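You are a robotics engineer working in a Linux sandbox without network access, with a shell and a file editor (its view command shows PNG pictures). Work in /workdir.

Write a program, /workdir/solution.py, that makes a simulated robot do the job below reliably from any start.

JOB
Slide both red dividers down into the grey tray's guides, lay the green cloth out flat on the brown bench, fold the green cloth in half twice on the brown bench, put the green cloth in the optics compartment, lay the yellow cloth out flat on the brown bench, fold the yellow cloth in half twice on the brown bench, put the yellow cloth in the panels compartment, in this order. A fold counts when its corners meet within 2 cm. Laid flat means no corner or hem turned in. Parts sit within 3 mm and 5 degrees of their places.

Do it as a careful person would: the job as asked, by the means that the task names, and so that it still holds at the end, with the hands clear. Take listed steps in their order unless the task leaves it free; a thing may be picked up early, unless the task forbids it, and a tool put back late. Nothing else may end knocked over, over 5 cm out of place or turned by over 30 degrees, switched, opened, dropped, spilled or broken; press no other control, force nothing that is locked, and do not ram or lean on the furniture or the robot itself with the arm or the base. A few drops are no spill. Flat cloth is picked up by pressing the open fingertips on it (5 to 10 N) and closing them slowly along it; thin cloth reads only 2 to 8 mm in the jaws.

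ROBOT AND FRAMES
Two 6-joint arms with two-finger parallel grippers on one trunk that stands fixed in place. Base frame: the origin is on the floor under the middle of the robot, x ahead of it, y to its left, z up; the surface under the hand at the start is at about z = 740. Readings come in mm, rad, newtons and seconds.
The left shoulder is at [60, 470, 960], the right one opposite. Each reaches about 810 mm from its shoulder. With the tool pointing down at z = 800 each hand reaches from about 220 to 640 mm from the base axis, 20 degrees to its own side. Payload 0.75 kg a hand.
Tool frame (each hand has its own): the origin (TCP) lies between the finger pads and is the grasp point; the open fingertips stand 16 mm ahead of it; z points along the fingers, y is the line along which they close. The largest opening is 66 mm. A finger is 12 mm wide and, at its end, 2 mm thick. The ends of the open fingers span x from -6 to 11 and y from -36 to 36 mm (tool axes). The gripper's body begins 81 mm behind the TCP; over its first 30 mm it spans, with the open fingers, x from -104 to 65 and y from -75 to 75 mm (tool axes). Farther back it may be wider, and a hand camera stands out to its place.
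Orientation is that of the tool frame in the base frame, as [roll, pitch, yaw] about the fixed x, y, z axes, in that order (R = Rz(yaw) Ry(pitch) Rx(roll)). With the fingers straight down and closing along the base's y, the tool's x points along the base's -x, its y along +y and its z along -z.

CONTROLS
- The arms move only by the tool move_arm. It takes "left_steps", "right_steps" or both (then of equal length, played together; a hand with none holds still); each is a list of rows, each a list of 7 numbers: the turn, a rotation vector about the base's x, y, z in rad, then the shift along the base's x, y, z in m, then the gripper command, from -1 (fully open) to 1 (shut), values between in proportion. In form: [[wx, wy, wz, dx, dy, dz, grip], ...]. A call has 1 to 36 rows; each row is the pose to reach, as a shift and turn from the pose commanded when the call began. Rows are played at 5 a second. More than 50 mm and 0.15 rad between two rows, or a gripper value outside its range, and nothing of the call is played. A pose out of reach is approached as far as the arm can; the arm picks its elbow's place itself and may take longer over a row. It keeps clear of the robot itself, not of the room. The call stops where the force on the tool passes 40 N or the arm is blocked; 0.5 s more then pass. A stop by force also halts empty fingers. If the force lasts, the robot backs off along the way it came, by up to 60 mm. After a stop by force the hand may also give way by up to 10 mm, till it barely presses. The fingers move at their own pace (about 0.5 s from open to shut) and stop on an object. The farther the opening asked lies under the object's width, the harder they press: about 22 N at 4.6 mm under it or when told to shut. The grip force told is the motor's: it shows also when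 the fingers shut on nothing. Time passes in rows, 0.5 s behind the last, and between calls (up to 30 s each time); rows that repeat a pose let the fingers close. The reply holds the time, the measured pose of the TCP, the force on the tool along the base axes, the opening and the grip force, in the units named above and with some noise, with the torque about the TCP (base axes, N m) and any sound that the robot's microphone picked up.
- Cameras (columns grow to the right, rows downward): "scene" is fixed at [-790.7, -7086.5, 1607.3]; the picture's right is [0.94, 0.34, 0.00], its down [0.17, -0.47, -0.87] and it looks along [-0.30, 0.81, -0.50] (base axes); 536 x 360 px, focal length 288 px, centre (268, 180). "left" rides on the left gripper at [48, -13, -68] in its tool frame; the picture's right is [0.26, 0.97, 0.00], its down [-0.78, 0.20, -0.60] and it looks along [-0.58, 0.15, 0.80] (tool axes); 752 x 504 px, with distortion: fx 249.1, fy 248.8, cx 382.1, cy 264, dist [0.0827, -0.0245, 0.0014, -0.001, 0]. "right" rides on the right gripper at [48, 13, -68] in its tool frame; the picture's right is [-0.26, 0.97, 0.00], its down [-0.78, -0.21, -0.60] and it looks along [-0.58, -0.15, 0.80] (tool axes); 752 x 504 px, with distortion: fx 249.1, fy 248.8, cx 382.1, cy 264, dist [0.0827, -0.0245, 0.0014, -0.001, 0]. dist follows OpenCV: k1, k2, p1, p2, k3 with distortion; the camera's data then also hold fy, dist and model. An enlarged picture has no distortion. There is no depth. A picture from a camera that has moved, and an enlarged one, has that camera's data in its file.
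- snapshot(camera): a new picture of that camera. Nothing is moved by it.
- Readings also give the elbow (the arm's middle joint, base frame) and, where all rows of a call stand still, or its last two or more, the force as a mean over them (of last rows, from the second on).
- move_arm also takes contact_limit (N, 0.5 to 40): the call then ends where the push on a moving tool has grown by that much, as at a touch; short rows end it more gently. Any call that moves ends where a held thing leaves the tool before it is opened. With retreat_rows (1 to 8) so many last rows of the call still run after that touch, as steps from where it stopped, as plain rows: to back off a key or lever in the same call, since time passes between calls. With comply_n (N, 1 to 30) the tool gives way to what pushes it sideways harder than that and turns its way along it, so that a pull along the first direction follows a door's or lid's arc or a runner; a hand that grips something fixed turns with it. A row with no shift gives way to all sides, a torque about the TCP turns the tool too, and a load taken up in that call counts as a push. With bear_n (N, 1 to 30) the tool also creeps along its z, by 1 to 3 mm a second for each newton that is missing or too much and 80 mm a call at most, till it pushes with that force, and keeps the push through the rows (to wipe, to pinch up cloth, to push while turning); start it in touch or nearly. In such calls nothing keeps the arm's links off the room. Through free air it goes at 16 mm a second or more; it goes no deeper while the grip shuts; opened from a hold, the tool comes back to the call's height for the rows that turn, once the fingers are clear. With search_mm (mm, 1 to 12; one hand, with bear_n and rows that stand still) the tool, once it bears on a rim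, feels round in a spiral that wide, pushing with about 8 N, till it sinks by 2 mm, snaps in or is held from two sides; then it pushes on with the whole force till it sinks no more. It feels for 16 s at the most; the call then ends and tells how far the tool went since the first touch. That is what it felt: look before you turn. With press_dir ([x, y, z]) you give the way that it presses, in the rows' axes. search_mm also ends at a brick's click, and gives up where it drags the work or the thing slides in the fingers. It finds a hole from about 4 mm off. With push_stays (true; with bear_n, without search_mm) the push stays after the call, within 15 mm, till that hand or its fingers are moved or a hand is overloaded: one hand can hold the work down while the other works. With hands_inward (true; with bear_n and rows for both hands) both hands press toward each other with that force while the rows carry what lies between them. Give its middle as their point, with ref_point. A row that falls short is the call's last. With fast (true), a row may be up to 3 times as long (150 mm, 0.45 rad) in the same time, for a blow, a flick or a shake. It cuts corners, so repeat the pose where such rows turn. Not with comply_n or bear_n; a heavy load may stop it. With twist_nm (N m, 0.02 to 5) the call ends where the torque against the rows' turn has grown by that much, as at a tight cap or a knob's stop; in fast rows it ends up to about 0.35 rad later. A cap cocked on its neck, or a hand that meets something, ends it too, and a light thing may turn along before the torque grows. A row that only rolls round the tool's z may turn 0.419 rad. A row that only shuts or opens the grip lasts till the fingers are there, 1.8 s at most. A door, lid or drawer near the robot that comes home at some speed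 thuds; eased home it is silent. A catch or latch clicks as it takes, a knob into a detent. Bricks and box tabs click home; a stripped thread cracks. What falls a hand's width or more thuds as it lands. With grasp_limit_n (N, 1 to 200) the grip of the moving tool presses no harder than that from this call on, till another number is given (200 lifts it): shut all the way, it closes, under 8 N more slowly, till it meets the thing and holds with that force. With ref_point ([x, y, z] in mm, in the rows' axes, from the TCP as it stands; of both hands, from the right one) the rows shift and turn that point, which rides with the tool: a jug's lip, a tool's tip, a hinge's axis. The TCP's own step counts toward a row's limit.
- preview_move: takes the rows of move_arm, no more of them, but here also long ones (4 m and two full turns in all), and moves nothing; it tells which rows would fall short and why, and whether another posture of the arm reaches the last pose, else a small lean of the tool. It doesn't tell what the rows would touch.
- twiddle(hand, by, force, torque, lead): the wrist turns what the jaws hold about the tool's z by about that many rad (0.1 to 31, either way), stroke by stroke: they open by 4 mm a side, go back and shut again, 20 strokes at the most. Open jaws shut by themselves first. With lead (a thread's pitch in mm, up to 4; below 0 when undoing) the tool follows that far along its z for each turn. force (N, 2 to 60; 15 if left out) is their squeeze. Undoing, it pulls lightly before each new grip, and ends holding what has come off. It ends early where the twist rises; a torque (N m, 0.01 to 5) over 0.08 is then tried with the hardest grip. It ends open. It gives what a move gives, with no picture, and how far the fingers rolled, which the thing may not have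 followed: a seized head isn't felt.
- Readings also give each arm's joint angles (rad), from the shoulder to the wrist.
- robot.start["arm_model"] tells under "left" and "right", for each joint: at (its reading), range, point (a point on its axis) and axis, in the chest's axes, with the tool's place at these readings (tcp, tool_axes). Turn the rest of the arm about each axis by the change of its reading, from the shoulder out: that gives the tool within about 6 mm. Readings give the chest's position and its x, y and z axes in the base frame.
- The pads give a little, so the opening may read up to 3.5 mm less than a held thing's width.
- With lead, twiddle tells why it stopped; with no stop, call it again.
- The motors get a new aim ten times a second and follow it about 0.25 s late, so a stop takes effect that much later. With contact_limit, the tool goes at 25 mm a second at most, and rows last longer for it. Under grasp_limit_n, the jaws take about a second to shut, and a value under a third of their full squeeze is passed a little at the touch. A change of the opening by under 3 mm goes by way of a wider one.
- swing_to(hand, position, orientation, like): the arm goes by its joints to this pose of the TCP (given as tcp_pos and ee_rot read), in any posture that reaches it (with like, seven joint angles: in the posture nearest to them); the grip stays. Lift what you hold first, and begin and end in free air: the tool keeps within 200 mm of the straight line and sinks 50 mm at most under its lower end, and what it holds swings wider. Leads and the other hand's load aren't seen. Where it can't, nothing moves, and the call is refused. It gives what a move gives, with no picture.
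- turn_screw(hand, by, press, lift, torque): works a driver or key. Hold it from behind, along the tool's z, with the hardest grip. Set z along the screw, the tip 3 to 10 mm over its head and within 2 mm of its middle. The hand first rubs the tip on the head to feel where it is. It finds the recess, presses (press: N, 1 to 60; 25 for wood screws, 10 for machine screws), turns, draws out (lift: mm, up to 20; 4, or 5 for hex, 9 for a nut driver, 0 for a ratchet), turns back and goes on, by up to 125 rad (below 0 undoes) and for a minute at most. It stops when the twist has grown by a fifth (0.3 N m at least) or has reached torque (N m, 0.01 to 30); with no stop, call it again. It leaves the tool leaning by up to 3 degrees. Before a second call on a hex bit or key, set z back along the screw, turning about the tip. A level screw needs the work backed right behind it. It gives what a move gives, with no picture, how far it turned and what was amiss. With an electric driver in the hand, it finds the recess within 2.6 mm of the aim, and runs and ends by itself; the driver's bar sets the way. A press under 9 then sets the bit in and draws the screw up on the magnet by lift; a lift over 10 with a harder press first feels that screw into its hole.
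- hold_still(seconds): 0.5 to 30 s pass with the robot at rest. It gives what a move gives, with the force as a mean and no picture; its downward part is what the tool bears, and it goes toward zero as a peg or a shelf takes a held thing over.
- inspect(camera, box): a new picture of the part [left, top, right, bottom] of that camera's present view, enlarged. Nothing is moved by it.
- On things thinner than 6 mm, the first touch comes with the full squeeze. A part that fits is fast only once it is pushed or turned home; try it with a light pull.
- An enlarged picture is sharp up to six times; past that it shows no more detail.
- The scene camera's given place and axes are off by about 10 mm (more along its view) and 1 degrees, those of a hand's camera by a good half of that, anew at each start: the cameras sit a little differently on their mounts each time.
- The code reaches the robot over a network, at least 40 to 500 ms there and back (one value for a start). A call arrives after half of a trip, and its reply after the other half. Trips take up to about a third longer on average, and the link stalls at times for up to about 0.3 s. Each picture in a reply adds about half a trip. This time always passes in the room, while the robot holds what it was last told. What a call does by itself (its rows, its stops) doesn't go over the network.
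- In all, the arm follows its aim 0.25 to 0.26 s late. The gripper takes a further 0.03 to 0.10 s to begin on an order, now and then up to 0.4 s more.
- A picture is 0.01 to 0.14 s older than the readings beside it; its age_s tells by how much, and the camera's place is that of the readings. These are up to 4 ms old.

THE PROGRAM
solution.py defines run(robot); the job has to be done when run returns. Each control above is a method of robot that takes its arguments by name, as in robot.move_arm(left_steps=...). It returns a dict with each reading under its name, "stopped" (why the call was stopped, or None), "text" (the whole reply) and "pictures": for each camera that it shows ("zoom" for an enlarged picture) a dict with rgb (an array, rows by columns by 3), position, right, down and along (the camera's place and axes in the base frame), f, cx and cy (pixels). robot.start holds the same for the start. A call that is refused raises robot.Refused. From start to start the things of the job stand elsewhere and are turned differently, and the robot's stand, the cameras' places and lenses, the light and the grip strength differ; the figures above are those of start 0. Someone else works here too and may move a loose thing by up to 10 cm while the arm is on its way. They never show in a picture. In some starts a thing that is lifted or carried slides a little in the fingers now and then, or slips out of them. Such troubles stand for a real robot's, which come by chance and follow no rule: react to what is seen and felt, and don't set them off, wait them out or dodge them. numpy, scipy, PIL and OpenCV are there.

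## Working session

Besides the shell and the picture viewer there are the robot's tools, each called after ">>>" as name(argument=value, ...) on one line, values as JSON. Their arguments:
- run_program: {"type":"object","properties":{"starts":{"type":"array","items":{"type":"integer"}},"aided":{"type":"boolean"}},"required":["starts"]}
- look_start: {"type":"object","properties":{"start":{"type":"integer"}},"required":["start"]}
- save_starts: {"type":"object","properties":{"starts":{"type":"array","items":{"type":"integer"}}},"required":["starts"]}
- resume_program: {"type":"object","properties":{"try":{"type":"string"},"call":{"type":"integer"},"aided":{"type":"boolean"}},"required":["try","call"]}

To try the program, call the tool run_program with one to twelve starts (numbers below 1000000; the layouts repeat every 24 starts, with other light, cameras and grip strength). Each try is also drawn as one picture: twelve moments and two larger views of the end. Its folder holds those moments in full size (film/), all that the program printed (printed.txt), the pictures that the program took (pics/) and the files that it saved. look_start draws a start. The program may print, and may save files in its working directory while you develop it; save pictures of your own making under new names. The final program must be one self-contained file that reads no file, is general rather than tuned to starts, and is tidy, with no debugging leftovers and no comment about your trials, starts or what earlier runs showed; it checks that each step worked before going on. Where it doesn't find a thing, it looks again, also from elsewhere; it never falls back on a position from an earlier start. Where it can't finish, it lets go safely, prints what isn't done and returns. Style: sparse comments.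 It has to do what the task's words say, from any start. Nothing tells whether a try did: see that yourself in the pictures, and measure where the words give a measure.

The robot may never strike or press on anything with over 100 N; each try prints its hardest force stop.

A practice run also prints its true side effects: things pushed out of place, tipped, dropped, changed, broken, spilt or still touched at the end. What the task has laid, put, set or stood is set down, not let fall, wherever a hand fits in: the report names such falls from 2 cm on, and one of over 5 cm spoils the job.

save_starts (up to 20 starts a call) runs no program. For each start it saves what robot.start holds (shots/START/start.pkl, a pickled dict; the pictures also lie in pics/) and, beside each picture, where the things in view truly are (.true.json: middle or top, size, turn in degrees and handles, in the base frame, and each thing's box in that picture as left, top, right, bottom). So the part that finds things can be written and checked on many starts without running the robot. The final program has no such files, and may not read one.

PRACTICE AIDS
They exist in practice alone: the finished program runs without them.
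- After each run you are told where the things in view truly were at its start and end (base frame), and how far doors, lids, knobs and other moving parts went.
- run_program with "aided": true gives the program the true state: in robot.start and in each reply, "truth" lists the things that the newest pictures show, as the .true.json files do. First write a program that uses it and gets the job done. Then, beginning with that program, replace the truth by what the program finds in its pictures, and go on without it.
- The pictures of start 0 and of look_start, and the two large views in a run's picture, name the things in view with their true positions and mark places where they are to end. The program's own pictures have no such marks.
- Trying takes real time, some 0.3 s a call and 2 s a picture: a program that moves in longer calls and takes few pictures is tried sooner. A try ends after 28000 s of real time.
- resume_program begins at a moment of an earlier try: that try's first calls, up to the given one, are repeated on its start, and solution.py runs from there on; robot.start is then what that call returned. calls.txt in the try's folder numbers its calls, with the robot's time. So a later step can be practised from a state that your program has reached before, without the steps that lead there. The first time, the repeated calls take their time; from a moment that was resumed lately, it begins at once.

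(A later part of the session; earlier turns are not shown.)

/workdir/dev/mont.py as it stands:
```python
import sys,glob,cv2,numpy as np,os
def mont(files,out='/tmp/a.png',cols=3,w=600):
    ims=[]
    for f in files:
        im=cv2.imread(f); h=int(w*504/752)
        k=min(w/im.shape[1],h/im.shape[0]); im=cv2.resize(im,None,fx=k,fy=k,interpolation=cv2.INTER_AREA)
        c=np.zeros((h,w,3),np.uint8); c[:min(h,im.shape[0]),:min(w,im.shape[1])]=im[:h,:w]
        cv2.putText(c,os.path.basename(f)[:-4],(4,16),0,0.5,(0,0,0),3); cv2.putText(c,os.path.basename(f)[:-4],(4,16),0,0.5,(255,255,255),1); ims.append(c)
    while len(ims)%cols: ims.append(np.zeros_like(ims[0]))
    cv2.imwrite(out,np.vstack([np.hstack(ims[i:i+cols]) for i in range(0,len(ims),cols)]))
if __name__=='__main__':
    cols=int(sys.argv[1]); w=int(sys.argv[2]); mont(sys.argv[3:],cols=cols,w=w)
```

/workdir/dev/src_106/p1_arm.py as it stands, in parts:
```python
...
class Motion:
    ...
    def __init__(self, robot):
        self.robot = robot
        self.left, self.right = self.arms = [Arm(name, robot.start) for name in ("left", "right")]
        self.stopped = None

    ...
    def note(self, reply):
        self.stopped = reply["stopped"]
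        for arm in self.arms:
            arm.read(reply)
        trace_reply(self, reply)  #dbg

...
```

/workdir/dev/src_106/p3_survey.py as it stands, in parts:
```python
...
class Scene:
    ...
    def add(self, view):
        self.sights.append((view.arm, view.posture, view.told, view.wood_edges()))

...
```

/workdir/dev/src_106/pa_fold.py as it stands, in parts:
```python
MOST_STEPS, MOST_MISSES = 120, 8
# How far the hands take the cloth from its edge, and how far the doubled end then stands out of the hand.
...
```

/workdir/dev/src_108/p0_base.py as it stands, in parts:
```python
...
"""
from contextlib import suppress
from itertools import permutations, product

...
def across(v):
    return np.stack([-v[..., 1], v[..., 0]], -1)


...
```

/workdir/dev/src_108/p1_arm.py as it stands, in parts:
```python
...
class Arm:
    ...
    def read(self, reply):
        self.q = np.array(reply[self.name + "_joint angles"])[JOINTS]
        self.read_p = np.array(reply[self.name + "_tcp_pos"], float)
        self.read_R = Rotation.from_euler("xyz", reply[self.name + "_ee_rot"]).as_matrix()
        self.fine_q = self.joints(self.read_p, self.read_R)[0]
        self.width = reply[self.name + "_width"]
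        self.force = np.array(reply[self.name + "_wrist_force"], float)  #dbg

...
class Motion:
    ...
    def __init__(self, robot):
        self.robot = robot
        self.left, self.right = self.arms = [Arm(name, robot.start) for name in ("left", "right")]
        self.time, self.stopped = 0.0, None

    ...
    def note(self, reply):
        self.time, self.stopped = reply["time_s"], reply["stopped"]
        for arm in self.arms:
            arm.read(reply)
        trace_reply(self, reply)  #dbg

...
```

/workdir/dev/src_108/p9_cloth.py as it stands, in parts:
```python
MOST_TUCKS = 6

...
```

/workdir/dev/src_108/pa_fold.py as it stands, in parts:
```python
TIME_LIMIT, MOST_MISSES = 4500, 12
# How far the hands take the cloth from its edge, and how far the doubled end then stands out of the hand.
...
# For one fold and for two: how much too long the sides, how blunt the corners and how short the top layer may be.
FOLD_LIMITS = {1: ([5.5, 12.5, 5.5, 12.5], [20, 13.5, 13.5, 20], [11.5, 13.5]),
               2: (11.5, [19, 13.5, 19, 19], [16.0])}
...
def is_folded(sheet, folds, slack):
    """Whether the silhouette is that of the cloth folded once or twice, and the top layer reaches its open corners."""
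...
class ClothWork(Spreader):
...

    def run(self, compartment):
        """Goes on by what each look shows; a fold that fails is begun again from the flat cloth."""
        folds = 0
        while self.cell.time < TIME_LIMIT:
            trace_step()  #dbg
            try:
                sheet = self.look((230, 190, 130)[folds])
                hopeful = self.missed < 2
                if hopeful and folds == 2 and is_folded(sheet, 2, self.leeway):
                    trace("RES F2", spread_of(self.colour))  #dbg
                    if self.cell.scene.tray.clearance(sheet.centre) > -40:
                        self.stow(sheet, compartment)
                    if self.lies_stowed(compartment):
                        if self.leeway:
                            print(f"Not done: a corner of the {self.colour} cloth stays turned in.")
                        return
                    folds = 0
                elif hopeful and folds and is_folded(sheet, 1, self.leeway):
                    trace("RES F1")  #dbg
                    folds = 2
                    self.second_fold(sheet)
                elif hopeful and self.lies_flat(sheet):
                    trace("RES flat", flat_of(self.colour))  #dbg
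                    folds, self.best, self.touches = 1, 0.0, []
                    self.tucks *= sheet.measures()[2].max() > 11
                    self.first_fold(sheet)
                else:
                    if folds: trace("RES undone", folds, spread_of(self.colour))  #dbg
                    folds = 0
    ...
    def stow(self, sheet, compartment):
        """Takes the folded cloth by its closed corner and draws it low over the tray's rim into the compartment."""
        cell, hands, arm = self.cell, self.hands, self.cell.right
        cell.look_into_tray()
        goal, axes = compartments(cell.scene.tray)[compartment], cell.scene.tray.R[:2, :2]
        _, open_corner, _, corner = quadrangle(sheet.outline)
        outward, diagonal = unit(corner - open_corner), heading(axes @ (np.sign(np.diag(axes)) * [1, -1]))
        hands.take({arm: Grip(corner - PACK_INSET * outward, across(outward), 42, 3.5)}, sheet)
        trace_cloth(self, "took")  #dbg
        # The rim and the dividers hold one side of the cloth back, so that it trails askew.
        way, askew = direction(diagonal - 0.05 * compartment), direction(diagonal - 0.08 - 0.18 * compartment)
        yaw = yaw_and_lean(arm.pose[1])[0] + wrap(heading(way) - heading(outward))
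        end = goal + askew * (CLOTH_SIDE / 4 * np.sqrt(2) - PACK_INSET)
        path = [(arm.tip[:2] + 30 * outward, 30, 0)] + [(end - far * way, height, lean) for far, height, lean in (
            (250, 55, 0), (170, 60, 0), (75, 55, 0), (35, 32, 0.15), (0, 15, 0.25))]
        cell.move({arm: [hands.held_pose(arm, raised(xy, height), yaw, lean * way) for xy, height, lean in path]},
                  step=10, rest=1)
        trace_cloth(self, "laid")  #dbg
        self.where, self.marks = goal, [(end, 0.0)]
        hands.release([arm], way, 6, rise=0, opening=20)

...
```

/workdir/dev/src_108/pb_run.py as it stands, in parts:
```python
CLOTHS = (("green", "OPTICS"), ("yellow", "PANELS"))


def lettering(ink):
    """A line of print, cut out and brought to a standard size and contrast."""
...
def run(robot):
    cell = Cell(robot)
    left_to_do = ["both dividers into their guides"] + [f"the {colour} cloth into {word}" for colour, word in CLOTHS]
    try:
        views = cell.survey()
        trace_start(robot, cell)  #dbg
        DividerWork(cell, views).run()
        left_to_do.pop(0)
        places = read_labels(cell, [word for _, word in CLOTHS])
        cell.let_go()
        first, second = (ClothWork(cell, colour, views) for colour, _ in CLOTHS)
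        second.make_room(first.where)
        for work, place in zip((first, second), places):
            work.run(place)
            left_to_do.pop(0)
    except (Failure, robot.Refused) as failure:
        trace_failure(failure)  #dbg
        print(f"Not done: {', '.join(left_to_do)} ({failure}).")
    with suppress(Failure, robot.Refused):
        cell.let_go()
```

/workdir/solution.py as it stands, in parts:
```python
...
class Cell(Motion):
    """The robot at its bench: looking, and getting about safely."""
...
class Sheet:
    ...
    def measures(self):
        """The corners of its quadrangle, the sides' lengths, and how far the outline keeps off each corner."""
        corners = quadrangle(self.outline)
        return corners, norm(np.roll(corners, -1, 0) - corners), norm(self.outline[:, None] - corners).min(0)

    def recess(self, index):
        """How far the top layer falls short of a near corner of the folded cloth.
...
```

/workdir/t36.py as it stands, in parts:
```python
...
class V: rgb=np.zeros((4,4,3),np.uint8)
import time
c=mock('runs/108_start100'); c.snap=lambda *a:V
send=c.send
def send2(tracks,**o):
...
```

```bash
cd /workdir && d=$(ls -dt runs/109* | head -1); echo $d; cut -c1-200 $d/out.txt | head -50; python dev/mont.py 4 440 $(ls $d/pics/*.png | sort -V | tail -4)
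```

```text
ls: cannot access 'runs/109*': No such file or directory
cut: /out.txt: No such file or directory
ls: cannot access '/pics/*.png': No such file or directory
Traceback (most recent call last):
  File "/workdir/dev/mont.py", line 12, in <module>
    cols=int(sys.argv[1]); w=int(sys.argv[2]); mont(sys.argv[3:],cols=cols,w=w)
                                               ~~~~^^^^^^^^^^^^^^^^^^^^^^^^^^^^
  File "/workdir/dev/mont.py", line 10, in mont
    cv2.imwrite(out,np.vstack([np.hstack(ims[i:i+cols]) for i in range(0,len(ims),cols)]))
                    ~~~~~~~~~^^^^^^^^^^^^^^^^^^^^^^^^^^^^^^^^^^^^^^^^^^^^^^^^^^^^^^^^^^^^
ValueError: need at least one array to concatenate
```

View /tmp/a.png

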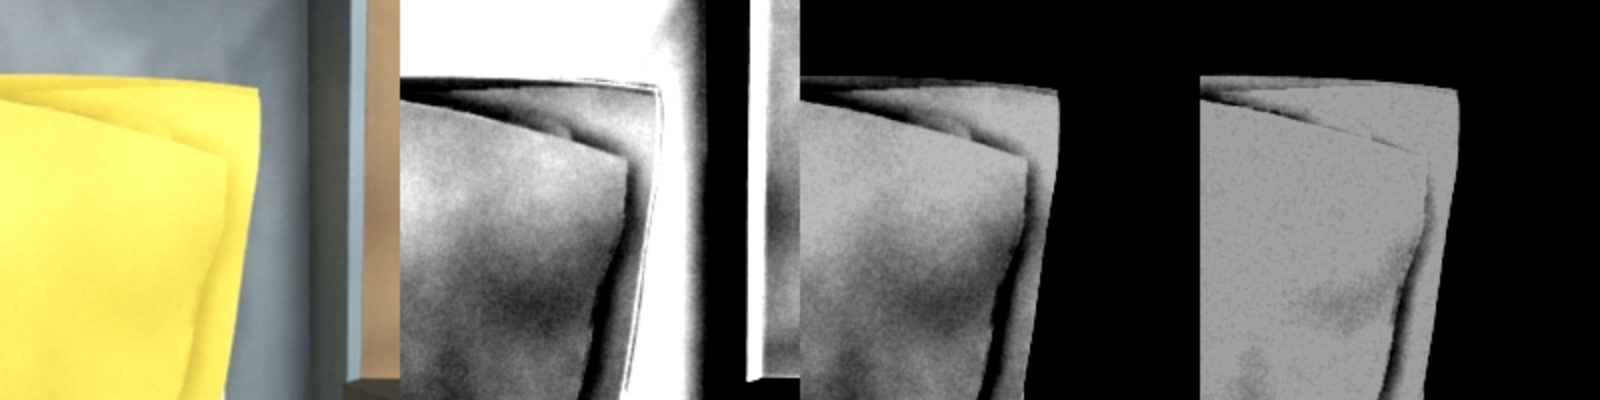

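```bash
cd /workdir && grep -E "grasp|FAIL|STOP|held|inserted" runs/110_start100/out.txt | cut -c1-150; python - <<'E'
def sub(p,a,b):
    s=open(p).read(); assert s.count(a)==1,(p,a,s.count(a)); open(p,'w').write(s.replace(a,b))
sub('src/p0_base.py','from contextlib import suppress\n','import time\nfrom contextlib import suppress\n')
sub('src/p1_arm.py','self.time, self.stopped = 0.0, None','self.stopped = None')
sub('src/p1_arm.py','self.time, self.stopped = reply["time_s"], reply["stopped"]','self.stopped = reply["stopped"]')
sub('src/p9_cloth.py','MOST_TUCKS = 6','MOST_TUCKS = 12')
P='src/pa_fold.py'
sub(P,'TIME_LIMIT, MOST_MISSES = 4500, 12','MOST_MISSES = 12')
sub(P,'[11.5, 13.5])','[11.5, 12.5])')
sub(P,'''    def run(self, compartment):''','''    # How far the upper corner of the doubled end falls short; the second fold hides it.
    hidden_recess = 0.0

    def run(self, compartment, deadline):''')
sub(P,'while self.cell.time < TIME_LIMIT:','while time.time() < deadline:')
sub(P,'if hopeful and folds == 2 and is_folded(sheet, 2, self.leeway):','if hopeful and folds == 2 and is_folded(sheet, 2, self.leeway) and self.corners_meet(sheet):')
sub(P,'''                    folds = 2
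''','''                    folds, self.hidden_recess = 2, sheet.recess(2)
''')
sub(P,'''        return inside.all() and abs(4 * sheet.cover - 1) < 0.2 \\
            and max(sheet.measures()[2][1], sheet.recess(1)) < 17.5 + self.leeway
''','''        return inside.all() and abs(4 * sheet.cover - 1) < 0.2 and self.corners_meet(sheet)

    def corners_meet(self, sheet):
        return max(sheet.measures()[2][1], sheet.recess(1)) < min(17, 22 - self.hidden_recess) + self.leeway
''')
sub(P,'across(outward), 42, 3.5)','across(outward), 50, 3.5)')
P='src/pb_run.py'
sub(P,'CLOTHS = (("green", "OPTICS"), ("yellow", "PANELS"))\n','CLOTHS = (("green", "OPTICS"), ("yellow", "PANELS"))\n# Seconds of real time after which no new step is begun.\nTIME_LIMIT = 2300\n')
sub(P,'    cell = Cell(robot)\n','    cell, deadline = Cell(robot), time.time() + TIME_LIMIT\n')
sub(P,'work.run(place)','work.run(place, deadline)')
E
grep -n "\.time\b" src/*.py | cut -c1-120; python dev/build.py --final && python - <<'E'
import symtable,builtins
s=open('/workdir/solution.py').read()
def walk(t,acc):
    for sym in t.get_symbols():
        if sym.is_global() and sym.is_referenced(): acc.add(sym.get_name())
    for c in t.get_children(): walk(c,acc)
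top=symtable.symtable(s,'x','exec'); acc=set(); walk(top,acc)
defined={x.get_name() for x in top.get_symbols() if x.is_assigned() or x.is_imported() or x.is_namespace()}
print('undefined',[n for n in acc if n not in defined and not hasattr(builtins,n)], max(map(len,s.splitlines())), 'trace' in s)
E
cp solution.py dev/final_111.py; cp -r src dev/src_111; sed 's/^TIME_LIMIT = 2300/TIME_LIMIT = 26000/' solution.py > dev/final_long.py
```

```text
[99s c20 r61] flat grasp left 43.2 [ 0.07 -1.27 -1.  ]
[114s c27 r72] grasp right 11.2 [-42.7   -0.98  -0.39]
[123s c32 r79] fit_held [np.float64(31.0), np.float64(37.0), np.float64(37.1), np.float64(36.9), np.float64(30.8), np.float64(26.9)]
[123s c32 r79] held [-41.2   -0.56  -1.74] world [401.47   3.89 845.62] [-1.06  1.26  0.4 ] []
[123s c32 r79] held right [-41.2   -0.56  -1.74] [[-1.0, 0.0, -0.02], [0.0, 1.0, 0.02], [0.02, 0.02, -1.0]]
[128s c34 r84] fit_held [np.float64(37.4), np.float64(37.4), np.float64(37.4), np.float64(37.4), np.float64(30.7), np.float64(37.4)]
[128s c34 r84] held [-41.18  -0.23  -2.19] world [ 498.49 -311.97  815.4 ] [ -0.3    0.17 -89.9 ] []
[143s c40 r92] inserted
src/pa_fold.py:36:        while time.time() < deadline:
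src/pb_run.py:45:    cell, deadline = Cell(robot), time.time() + TIME_LIMIT
built 2435 lines
undefined [] 120 False
```

>>> run_program(starts=[120,122,123,124,125,127,129,131,133,134,136,138], aided=false)

```text
start 120: the program ran to its end; ended at 1136 s after 555 calls; force stops 0; side effects: none; picture: runs/111_start120/film.png
truly, at the start (base frame, mm): divider middle [439.0, 32.0, 762.0], turned -54.0 degrees; divider middle [332.0, -16.0, 762.0], turned 86.0 degrees; green cloth middle [423.0, 390.0, 760.0], its own corners [[413.0, 370.0, 741.0], [377.0, 331.0, 744.0], [416.0, 279.0, 756.0], [491.0, 452.0, 741.0]], 30% lying open; brown bench top [635.0, 50.0, 740.0], turned -90.0 degrees; optics compartment top [415.0, -260.0, 744.0], turned -90.0 degrees; yellow cloth middle [626.0, 289.0, 758.0], its own corners [[574.0, 375.0, 743.0], [599.0, 297.0, 741.0], [616.0, 205.0, 741.0], [611.0, 346.0, 760.0]], 22% lying open; panels compartment top [639.0, -260.0, 744.0], turned -90.0 degrees; cloth tray middle [527.0, -260.0, 757.0], turned -90.0 degrees
truly, at the end (base frame, mm): divider middle [506.0, -260.0, 766.0], turned -90.0 degrees; divider middle [548.0, -259.0, 766.0], turned 90.0 degrees; green cloth middle [511.0, 36.0, 747.0], its own corners [[443.0, -86.0, 741.0], [508.0, 153.0, 746.0], [507.0, 188.0, 750.0], [433.0, -40.0, 760.0]], 39% lying open; brown bench top [635.0, 50.0, 740.0], turned -90.0 degrees; optics compartment top [415.0, -260.0, 744.0], turned -90.0 degrees; panels compartment top [639.0, -260.0, 744.0], turned -90.0 degrees; cloth tray middle [527.0, -260.0, 757.0], turned -90.0 degrees
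Not done: the green cloth into OPTICS, the yellow cloth into PANELS (the green cloth doesn't come to lie as it should).

start 122: the program ran to its end; ended at 1176 s after 605 calls; force stops 0; side effects: none; picture: runs/111_start122/film.png
truly, at the start (base frame, mm): divider middle [332.0, 27.0, 762.0], turned -128.0 degrees; divider middle [565.0, 41.0, 762.0], turned 172.0 degrees; green cloth middle [329.0, 439.0, 757.0], its own corners [[324.0, 431.0, 740.0], [301.0, 369.0, 769.0], [338.0, 327.0, 742.0], [393.0, 522.0, 742.0]], 29% lying open; brown bench top [585.0, 100.0, 740.0], turned -90.0 degrees; yellow cloth middle [524.0, 314.0, 759.0], its own corners [[449.0, 371.0, 745.0], [516.0, 328.0, 740.0], [550.0, 215.0, 741.0], [478.0, 325.0, 759.0]], 24% lying open; panels compartment top [589.0, -210.0, 744.0], turned -90.0 degrees
truly, at the end (base frame, mm): divider middle [497.0, -219.0, 766.0], turned -90.0 degrees; divider middle [455.0, -218.0, 766.0], turned 90.0 degrees; green cloth middle [364.0, -220.0, 747.0], its own corners [[302.0, -163.0, 752.0], [302.0, -158.0, 745.0], [304.0, -153.0, 746.0], [303.0, -153.0, 748.0]], 26% lying open; brown bench top [585.0, 100.0, 740.0], turned -90.0 degrees; optics compartment top [364.0, -217.0, 744.0], turned -91.0 degrees; yellow cloth middle [377.0, -5.0, 754.0], its own corners [[400.0, -30.0, 742.0], [325.0, 76.0, 741.0], [400.0, -77.0, 741.0], [367.0, -101.0, 752.0]], 33% lying open; panels compartment top [588.0, -219.0, 744.0], turned -91.0 degrees; cloth tray middle [476.0, -218.0, 757.0], turned -91.0 degrees
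Not done: the yellow cloth into PANELS (the yellow cloth doesn't come to lie as it should).

start 123: the program ran to its end; ended at 1163 s after 572 calls; force stops 0; side effects: none; picture: runs/111_start123/film.png
truly, at the start (base frame, mm): divider middle [328.0, -45.0, 762.0], turned 97.0 degrees; divider middle [509.0, -60.0, 762.0], turned -122.0 degrees; green cloth middle [331.0, 352.0, 758.0], its own corners [[328.0, 333.0, 740.0], [302.0, 270.0, 762.0], [346.0, 247.0, 746.0], [390.0, 421.0, 741.0]], 29% lying open; optics compartment top [365.0, -310.0, 744.0], turned -90.0 degrees; yellow cloth middle [601.0, 262.0, 758.0], its own corners [[512.0, 333.0, 741.0], [565.0, 268.0, 741.0], [595.0, 176.0, 741.0], [687.0, 203.0, 745.0]], 23% lying open; panels compartment top [589.0, -310.0, 744.0], turned -90.0 degrees; cloth tray middle [477.0, -310.0, 757.0], turned -90.0 degrees
truly, at the end (base frame, mm): divider middle [498.0, -310.0, 766.0], turned 90.0 degrees; divider middle [455.0, -310.0, 766.0], turned -90.0 degrees; green cloth middle [355.0, -324.0, 749.0], its own corners [[286.0, -278.0, 752.0], [286.0, -269.0, 752.0], [283.0, -270.0, 745.0], [281.0, -276.0, 745.0]], 24% lying open; brown bench top [585.0, 0.0, 740.0], turned -90.0 degrees; optics compartment top [364.0, -310.0, 744.0], turned -90.0 degrees; yellow cloth middle [501.0, -47.0, 747.0], its own corners [[393.0, -20.0, 741.0], [487.0, -159.0, 741.0], [410.0, -50.0, 754.0], [538.0, 114.0, 741.0]], 39% lying open; panels compartment top [588.0, -310.0, 744.0], turned -90.0 degrees; cloth tray middle [476.0, -310.0, 757.0], turned -90.0 degrees
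Not done: the yellow cloth into PANELS (the yellow cloth doesn't come to lie as it should).

start 124: the program ran to its end; ended at 1278 s after 537 calls; force stops 0; side effects: none; picture: runs/111_start124/film.png
truly, at the start (base frame, mm): divider middle [348.0, -4.0, 762.0], turned 78.0 degrees; divider middle [535.0, -48.0, 762.0], turned 160.0 degrees; green cloth middle [341.0, 352.0, 758.0], its own corners [[341.0, 342.0, 740.0], [301.0, 293.0, 761.0], [332.0, 328.0, 807.0], [436.0, 407.0, 741.0]], 26% lying open; brown bench top [585.0, 0.0, 740.0], turned -90.0 degrees; optics compartment top [365.0, -310.0, 744.0], turned -90.0 degrees; yellow cloth middle [586.0, 268.0, 756.0], its own corners [[526.0, 355.0, 746.0], [574.0, 287.0, 740.0], [597.0, 140.0, 741.0], [634.0, 279.0, 750.0]], 22% lying open; panels compartment top [589.0, -310.0, 744.0], turned -90.0 degrees; cloth tray middle [477.0, -310.0, 757.0], turned -90.0 degrees
truly, at the end (base frame, mm): divider middle [498.0, -310.0, 766.0], turned 90.0 degrees; divider middle [457.0, -310.0, 766.0], turned 90.0 degrees; green cloth middle [365.0, -318.0, 749.0], its own corners [[301.0, -264.0, 755.0], [300.0, -263.0, 750.0], [303.0, -258.0, 750.0], [302.0, -262.0, 750.0]], 24% lying open; brown bench top [585.0, 0.0, 740.0], turned -90.0 degrees; optics compartment top [365.0, -310.0, 744.0], turned -90.0 degrees; yellow cloth middle [452.0, 24.0, 746.0], its own corners [[418.0, 175.0, 758.0], [325.0, -54.0, 741.0], [473.0, -117.0, 741.0], [413.0, 82.0, 741.0]], 57% lying open; panels compartment top [589.0, -310.0, 744.0], turned -90.0 degrees; cloth tray middle [477.0, -310.0, 757.0], turned -90.0 degrees
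Not done: the yellow cloth into PANELS (the yellow cloth doesn't come to lie as it should).

start 125: the program ran to its end; ended at 1145 s after 520 calls; force stops 0; side effects: none; picture: runs/111_start125/film.png
truly, at the start (base frame, mm): divider middle [350.0, -12.0, 762.0], turned 100.0 degrees; divider middle [544.0, 9.0, 762.0], turned -57.0 degrees; green cloth middle [362.0, 260.0, 754.0], its own corners [[398.0, 247.0, 741.0], [339.0, 186.0, 745.0], [367.0, 155.0, 776.0], [389.0, 316.0, 741.0]], 25% lying open; brown bench top [635.0, -50.0, 740.0], turned -90.0 degrees; optics compartment top [415.0, -360.0, 744.0], turned -90.0 degrees; yellow cloth middle [605.0, 224.0, 762.0], its own corners [[532.0, 294.0, 741.0], [577.0, 220.0, 741.0], [592.0, 141.0, 741.0], [662.0, 143.0, 745.0]], 21% lying open; panels compartment top [639.0, -360.0, 744.0], turned -90.0 degrees
truly, at the end (base frame, mm): divider middle [548.0, -360.0, 766.0], turned 90.0 degrees; divider middle [506.0, -361.0, 766.0], turned -90.0 degrees; green cloth middle [453.0, -2.0, 742.0], its own corners [[534.0, 115.0, 746.0], [340.0, 135.0, 749.0], [318.0, -123.0, 741.0], [563.0, -103.0, 751.0]], 86% lying open; brown bench top [635.0, -50.0, 740.0], turned -90.0 degrees; optics compartment top [415.0, -360.0, 744.0], turned -90.0 degrees; yellow cloth middle [664.0, 349.0, 756.0], its own corners [[674.0, 390.0, 771.0], [607.0, 383.0, 741.0], [732.0, 380.0, 741.0], [705.0, 295.0, 741.0]], 19% lying open; panels compartment top [639.0, -360.0, 744.0], turned -90.0 degrees; cloth tray middle [527.0, -360.0, 757.0], turned -90.0 degrees
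Not done: the green cloth into OPTICS, the yellow cloth into PANELS (the green cloth doesn't come to lie as it should).

start 127: the program ran to its end; ended at 1144 s after 492 calls; force stops 0; side effects: none; picture: runs/111_start127/film.png
truly, at the start (base frame, mm): divider middle [621.0, -181.0, 762.0], turned 29.0 degrees; divider middle [371.0, -127.0, 762.0], turned -99.0 degrees; green cloth middle [310.0, 220.0, 757.0], its own corners [[352.0, 203.0, 741.0], [297.0, 141.0, 742.0], [313.0, 198.0, 781.0], [330.0, 326.0, 741.0]], 27% lying open; optics compartment top [365.0, -410.0, 744.0], turned -90.0 degrees; yellow cloth middle [580.0, 140.0, 757.0], its own corners [[529.0, 209.0, 741.0], [558.0, 135.0, 741.0], [578.0, 41.0, 741.0], [516.0, 148.0, 741.0]], 22% lying open; panels compartment top [589.0, -410.0, 744.0], turned -90.0 degrees; cloth tray middle [477.0, -410.0, 757.0], turned -90.0 degrees
truly, at the end (base frame, mm): divider middle [456.0, -410.0, 766.0], turned 90.0 degrees; divider middle [498.0, -410.0, 766.0], turned -90.0 degrees; green cloth middle [476.0, 15.0, 751.0], its own corners [[466.0, 118.0, 762.0], [475.0, 115.0, 771.0], [474.0, -129.0, 741.0], [339.0, -35.0, 741.0]], 43% lying open; brown bench top [585.0, -100.0, 740.0], turned -90.0 degrees; optics compartment top [365.0, -410.0, 744.0], turned -90.0 degrees; panels compartment top [589.0, -410.0, 744.0], turned -90.0 degrees; cloth tray middle [477.0, -410.0, 757.0], turned -90.0 degrees
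Not done: the green cloth into OPTICS, the yellow cloth into PANELS (the green cloth doesn't come to lie as it should).

start 129: the program ran to its end; ended at 1048 s after 511 calls; force stops 0; side effects: none; picture: runs/111_start129/film.png
truly, at the start (base frame, mm): divider middle [384.0, -64.0, 762.0], turned 53.0 degrees; divider middle [601.0, -64.0, 762.0], turned 173.0 degrees; green cloth middle [399.0, 294.0, 758.0], its own corners [[382.0, 288.0, 740.0], [333.0, 218.0, 749.0], [372.0, 262.0, 766.0], [457.0, 339.0, 741.0]], 29% lying open; brown bench top [635.0, -50.0, 740.0], turned -90.0 degrees; optics compartment top [415.0, -360.0, 744.0], turned -90.0 degrees; yellow cloth middle [590.0, 245.0, 762.0], its own corners [[560.0, 348.0, 741.0], [558.0, 278.0, 741.0], [522.0, 173.0, 741.0], [632.0, 224.0, 775.0]], 21% lying open; panels compartment top [639.0, -360.0, 744.0], turned -90.0 degrees; cloth tray middle [527.0, -360.0, 757.0], turned -90.0 degrees
truly, at the end (base frame, mm): divider middle [548.0, -360.0, 766.0], turned 90.0 degrees; divider middle [506.0, -359.0, 766.0], turned 90.0 degrees; green cloth middle [501.0, -21.0, 743.0], its own corners [[536.0, 171.0, 750.0], [382.0, -33.0, 741.0], [551.0, -203.0, 765.0], [393.0, -20.0, 744.0]], 46% lying open; brown bench top [635.0, -50.0, 740.0], turned -90.0 degrees; optics compartment top [414.0, -360.0, 744.0], turned -90.0 degrees; yellow cloth middle [670.0, 355.0, 758.0], its own corners [[629.0, 290.0, 741.0], [646.0, 381.0, 747.0], [698.0, 412.0, 741.0], [710.0, 278.0, 741.0]], 20% lying open; panels compartment top [638.0, -360.0, 744.0], turned -90.0 degrees; cloth tray middle [526.0, -360.0, 757.0], turned -90.0 degrees
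Not done: the green cloth into OPTICS, the yellow cloth into PANELS (the green cloth doesn't come to lie as it should).

start 131: the program ran to its end; ended at 1315 s after 556 calls; force stops 0; side effects: none; picture: runs/111_start131/film.png
truly, at the start (base frame, mm): divider middle [370.0, -266.0, 762.0], turned -118.0 degrees; divider middle [606.0, -326.0, 762.0], turned 129.0 degrees; green cloth middle [351.0, 70.0, 761.0], its own corners [[354.0, 56.0, 740.0], [320.0, -5.0, 748.0], [335.0, 46.0, 783.0], [411.0, 144.0, 741.0]], 28% lying open; brown bench top [585.0, -200.0, 740.0], turned -90.0 degrees; optics compartment top [365.0, -510.0, 744.0], turned -90.0 degrees; yellow cloth middle [540.0, 29.0, 761.0], its own corners [[493.0, 125.0, 741.0], [527.0, 43.0, 741.0], [550.0, -64.0, 741.0], [548.0, -40.0, 782.0]], 19% lying open; cloth tray middle [477.0, -510.0, 757.0], turned -90.0 degrees
truly, at the end (base frame, mm): divider middle [457.0, -510.0, 766.0], turned -90.0 degrees; divider middle [499.0, -509.0, 766.0], turned 90.0 degrees; green cloth middle [411.0, -17.0, 742.0], its own corners [[532.0, -161.0, 743.0], [539.0, 94.0, 741.0], [285.0, 120.0, 741.0], [285.0, -123.0, 755.0]], 97% lying open; brown bench top [585.0, -200.0, 740.0], turned -90.0 degrees; optics compartment top [366.0, -510.0, 744.0], turned -90.0 degrees; yellow cloth middle [651.0, 307.0, 755.0], its own corners [[550.0, 305.0, 757.0], [659.0, 322.0, 740.0], [576.0, 306.0, 741.0], [656.0, 228.0, 750.0]], 24% lying open; panels compartment top [590.0, -510.0, 744.0], turned -90.0 degrees; cloth tray middle [478.0, -510.0, 757.0], turned -90.0 degrees
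Not done: the green cloth into OPTICS, the yellow cloth into PANELS (the green cloth doesn't come to lie as it should).

start 133: the program ran to its end; ended at 1181 s after 578 calls; force stops 0; side effects: none; picture: runs/111_start133/film.png
truly, at the start (base frame, mm): divider middle [390.0, -28.0, 762.0], turned -103.0 degrees; divider middle [582.0, 58.0, 762.0], turned 81.0 degrees; green cloth middle [356.0, 279.0, 758.0], its own corners [[377.0, 273.0, 740.0], [302.0, 215.0, 759.0], [350.0, 174.0, 748.0], [419.0, 347.0, 741.0]], 28% lying open; brown bench top [585.0, 0.0, 740.0], turned -90.0 degrees; optics compartment top [365.0, -310.0, 744.0], turned -90.0 degrees; yellow cloth middle [592.0, 218.0, 761.0], its own corners [[523.0, 301.0, 741.0], [553.0, 221.0, 741.0], [555.0, 143.0, 742.0], [694.0, 165.0, 744.0]], 26% lying open; cloth tray middle [477.0, -310.0, 757.0], turned -90.0 degrees
truly, at the end (base frame, mm): divider middle [496.0, -310.0, 766.0], turned -90.0 degrees; divider middle [454.0, -311.0, 766.0], turned 90.0 degrees; green cloth middle [415.0, -15.0, 743.0], its own corners [[530.0, -66.0, 743.0], [300.0, -101.0, 755.0], [301.0, 115.0, 741.0], [549.0, 99.0, 745.0]], 82% lying open; brown bench top [585.0, 0.0, 740.0], turned -90.0 degrees; optics compartment top [364.0, -310.0, 744.0], turned -90.0 degrees; yellow cloth middle [635.0, 386.0, 753.0], its own corners [[620.0, 355.0, 786.0], [554.0, 382.0, 741.0], [679.0, 421.0, 741.0], [688.0, 354.0, 744.0]], 19% lying open; panels compartment top [588.0, -310.0, 744.0], turned -90.0 degrees; cloth tray middle [476.0, -310.0, 757.0], turned -90.0 degrees
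Not done: the green cloth into OPTICS, the yellow cloth into PANELS (the green cloth doesn't come to lie as it should).

start 134: the program ran to its end; ended at 1261 s after 613 calls; force stops 0; side effects: none; picture: runs/111_start134/film.png
truly, at the start (base frame, mm): divider middle [445.0, -54.0, 762.0], turned -76.0 degrees; green cloth middle [373.0, 224.0, 754.0], its own corners [[409.0, 198.0, 741.0], [348.0, 148.0, 742.0], [424.0, 120.0, 765.0], [417.0, 314.0, 741.0]], 34% lying open; optics compartment top [415.0, -360.0, 744.0], turned -90.0 degrees; yellow cloth middle [626.0, 204.0, 760.0], its own corners [[596.0, 305.0, 741.0], [623.0, 204.0, 740.0], [641.0, 85.0, 741.0], [628.0, 229.0, 799.0]], 24% lying open
truly, at the end (base frame, mm): divider middle [548.0, -360.0, 766.0], turned -90.0 degrees; divider middle [506.0, -360.0, 766.0], turned -90.0 degrees; green cloth middle [395.0, -375.0, 751.0], its own corners [[331.0, -327.0, 774.0], [330.0, -331.0, 762.0], [332.0, -335.0, 759.0], [330.0, -327.0, 775.0]], 25% lying open; brown bench top [635.0, -50.0, 740.0], turned -90.0 degrees; optics compartment top [415.0, -360.0, 744.0], turned -90.0 degrees; yellow cloth middle [364.0, 18.0, 744.0], its own corners [[299.0, 76.0, 748.0], [305.0, 76.0, 741.0], [303.0, 79.0, 741.0], [305.0, 83.0, 741.0]], 27% lying open; panels compartment top [639.0, -360.0, 744.0], turned -90.0 degrees; cloth tray middle [527.0, -360.0, 757.0], turned -90.0 degrees
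Not done: the yellow cloth into PANELS (the yellow cloth doesn't come to lie as it should).

start 136: the program ran to its end; ended at 923 s after 487 calls; force stops 0; side effects: none; picture: runs/111_start136/film.png
truly, at the start (base frame, mm): divider middle [413.0, -40.0, 762.0], turned 82.0 degrees; divider middle [647.0, 96.0, 762.0], turned 143.0 degrees; green cloth middle [377.0, 423.0, 758.0], its own corners [[397.0, 409.0, 741.0], [362.0, 348.0, 743.0], [385.0, 439.0, 793.0], [414.0, 539.0, 742.0]], 27% lying open; brown bench top [635.0, 50.0, 740.0], turned -90.0 degrees; optics compartment top [415.0, -260.0, 744.0], turned -90.0 degrees; yellow cloth middle [596.0, 260.0, 755.0], its own corners [[640.0, 383.0, 741.0], [594.0, 282.0, 741.0], [565.0, 177.0, 741.0], [554.0, 314.0, 758.0]], 32% lying open; panels compartment top [639.0, -260.0, 744.0], turned -90.0 degrees; cloth tray middle [527.0, -260.0, 757.0], turned -90.0 degrees
truly, at the end (base frame, mm): divider middle [547.0, -260.0, 766.0], turned 90.0 degrees; divider middle [505.0, -261.0, 766.0], turned 90.0 degrees; green cloth middle [396.0, -281.0, 750.0], its own corners [[332.0, -221.0, 760.0], [330.0, -222.0, 761.0], [331.0, -242.0, 760.0], [330.0, -247.0, 762.0]], 26% lying open; brown bench top [635.0, 50.0, 740.0], turned -90.0 degrees; optics compartment top [414.0, -260.0, 744.0], turned -90.0 degrees; yellow cloth middle [633.0, -265.0, 749.0], its own corners [[596.0, -188.0, 750.0], [599.0, -184.0, 751.0], [590.0, -184.0, 745.0], [591.0, -196.0, 750.0]], 26% lying open; panels compartment top [638.0, -261.0, 744.0], turned -90.0 degrees; cloth tray middle [526.0, -260.0, 757.0], turned -90.0 degrees

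start 138: the program ran to its end; ended at 1000 s after 464 calls; force stops 3, the hardest at 40 N; side effects: optics cloth is still touched; picture: runs/111_start138/film.png
truly, at the start (base frame, mm): divider middle [517.0, 47.0, 762.0], turned -106.0 degrees; divider middle [351.0, -4.0, 762.0], turned -56.0 degrees; green cloth middle [346.0, 385.0, 759.0], its own corners [[353.0, 361.0, 741.0], [316.0, 300.0, 764.0], [329.0, 363.0, 778.0], [398.0, 452.0, 741.0]], 27% lying open; brown bench top [585.0, 0.0, 740.0], turned -90.0 degrees; optics compartment top [365.0, -310.0, 744.0], turned -90.0 degrees; yellow cloth middle [567.0, 258.0, 757.0], its own corners [[524.0, 367.0, 742.0], [534.0, 273.0, 741.0], [510.0, 179.0, 741.0], [611.0, 247.0, 741.0]], 24% lying open; cloth tray middle [477.0, -310.0, 757.0], turned -90.0 degrees
truly, at the end (base frame, mm): divider middle [456.0, -311.0, 766.0], turned -90.0 degrees; divider middle [498.0, -310.0, 766.0], turned -90.0 degrees; green cloth middle [355.0, 290.0, 810.0], its own corners [[383.0, 128.0, 741.0], [376.0, 362.0, 755.0], [325.0, 364.0, 982.0], [367.0, 325.0, 741.0]], 25% lying open; brown bench top [585.0, 0.0, 740.0], turned -90.0 degrees; optics compartment top [364.0, -310.0, 744.0], turned -90.0 degrees; yellow cloth middle [614.0, 385.0, 755.0], its own corners [[590.0, 394.0, 783.0], [630.0, 455.0, 745.0], [648.0, 400.0, 741.0], [632.0, 309.0, 741.0]], 17% lying open; panels compartment top [588.0, -310.0, 744.0], turned -90.0 degrees; cloth tray middle [476.0, -310.0, 757.0], turned -90.0 degrees
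Not done: the green cloth into OPTICS, the yellow cloth into PANELS (the green cloth doesn't come to lie as it should).
```

```bash
cd /workdir && cp dev/final_long.py solution.py && diff dev/final_111.py solution.py; python -c "import solution; print(solution.TIME_LIMIT)"
```

```text
2378c2378
< TIME_LIMIT = 2300
---
> TIME_LIMIT = 26000
26000
```

```bash
cd /workdir && python3 -m py_compile solution.py && echo compiles; diff solution.py dev/final_111.py
```

```text
compiles
2378c2378
< TIME_LIMIT = 26000
---
> TIME_LIMIT = 2300
```

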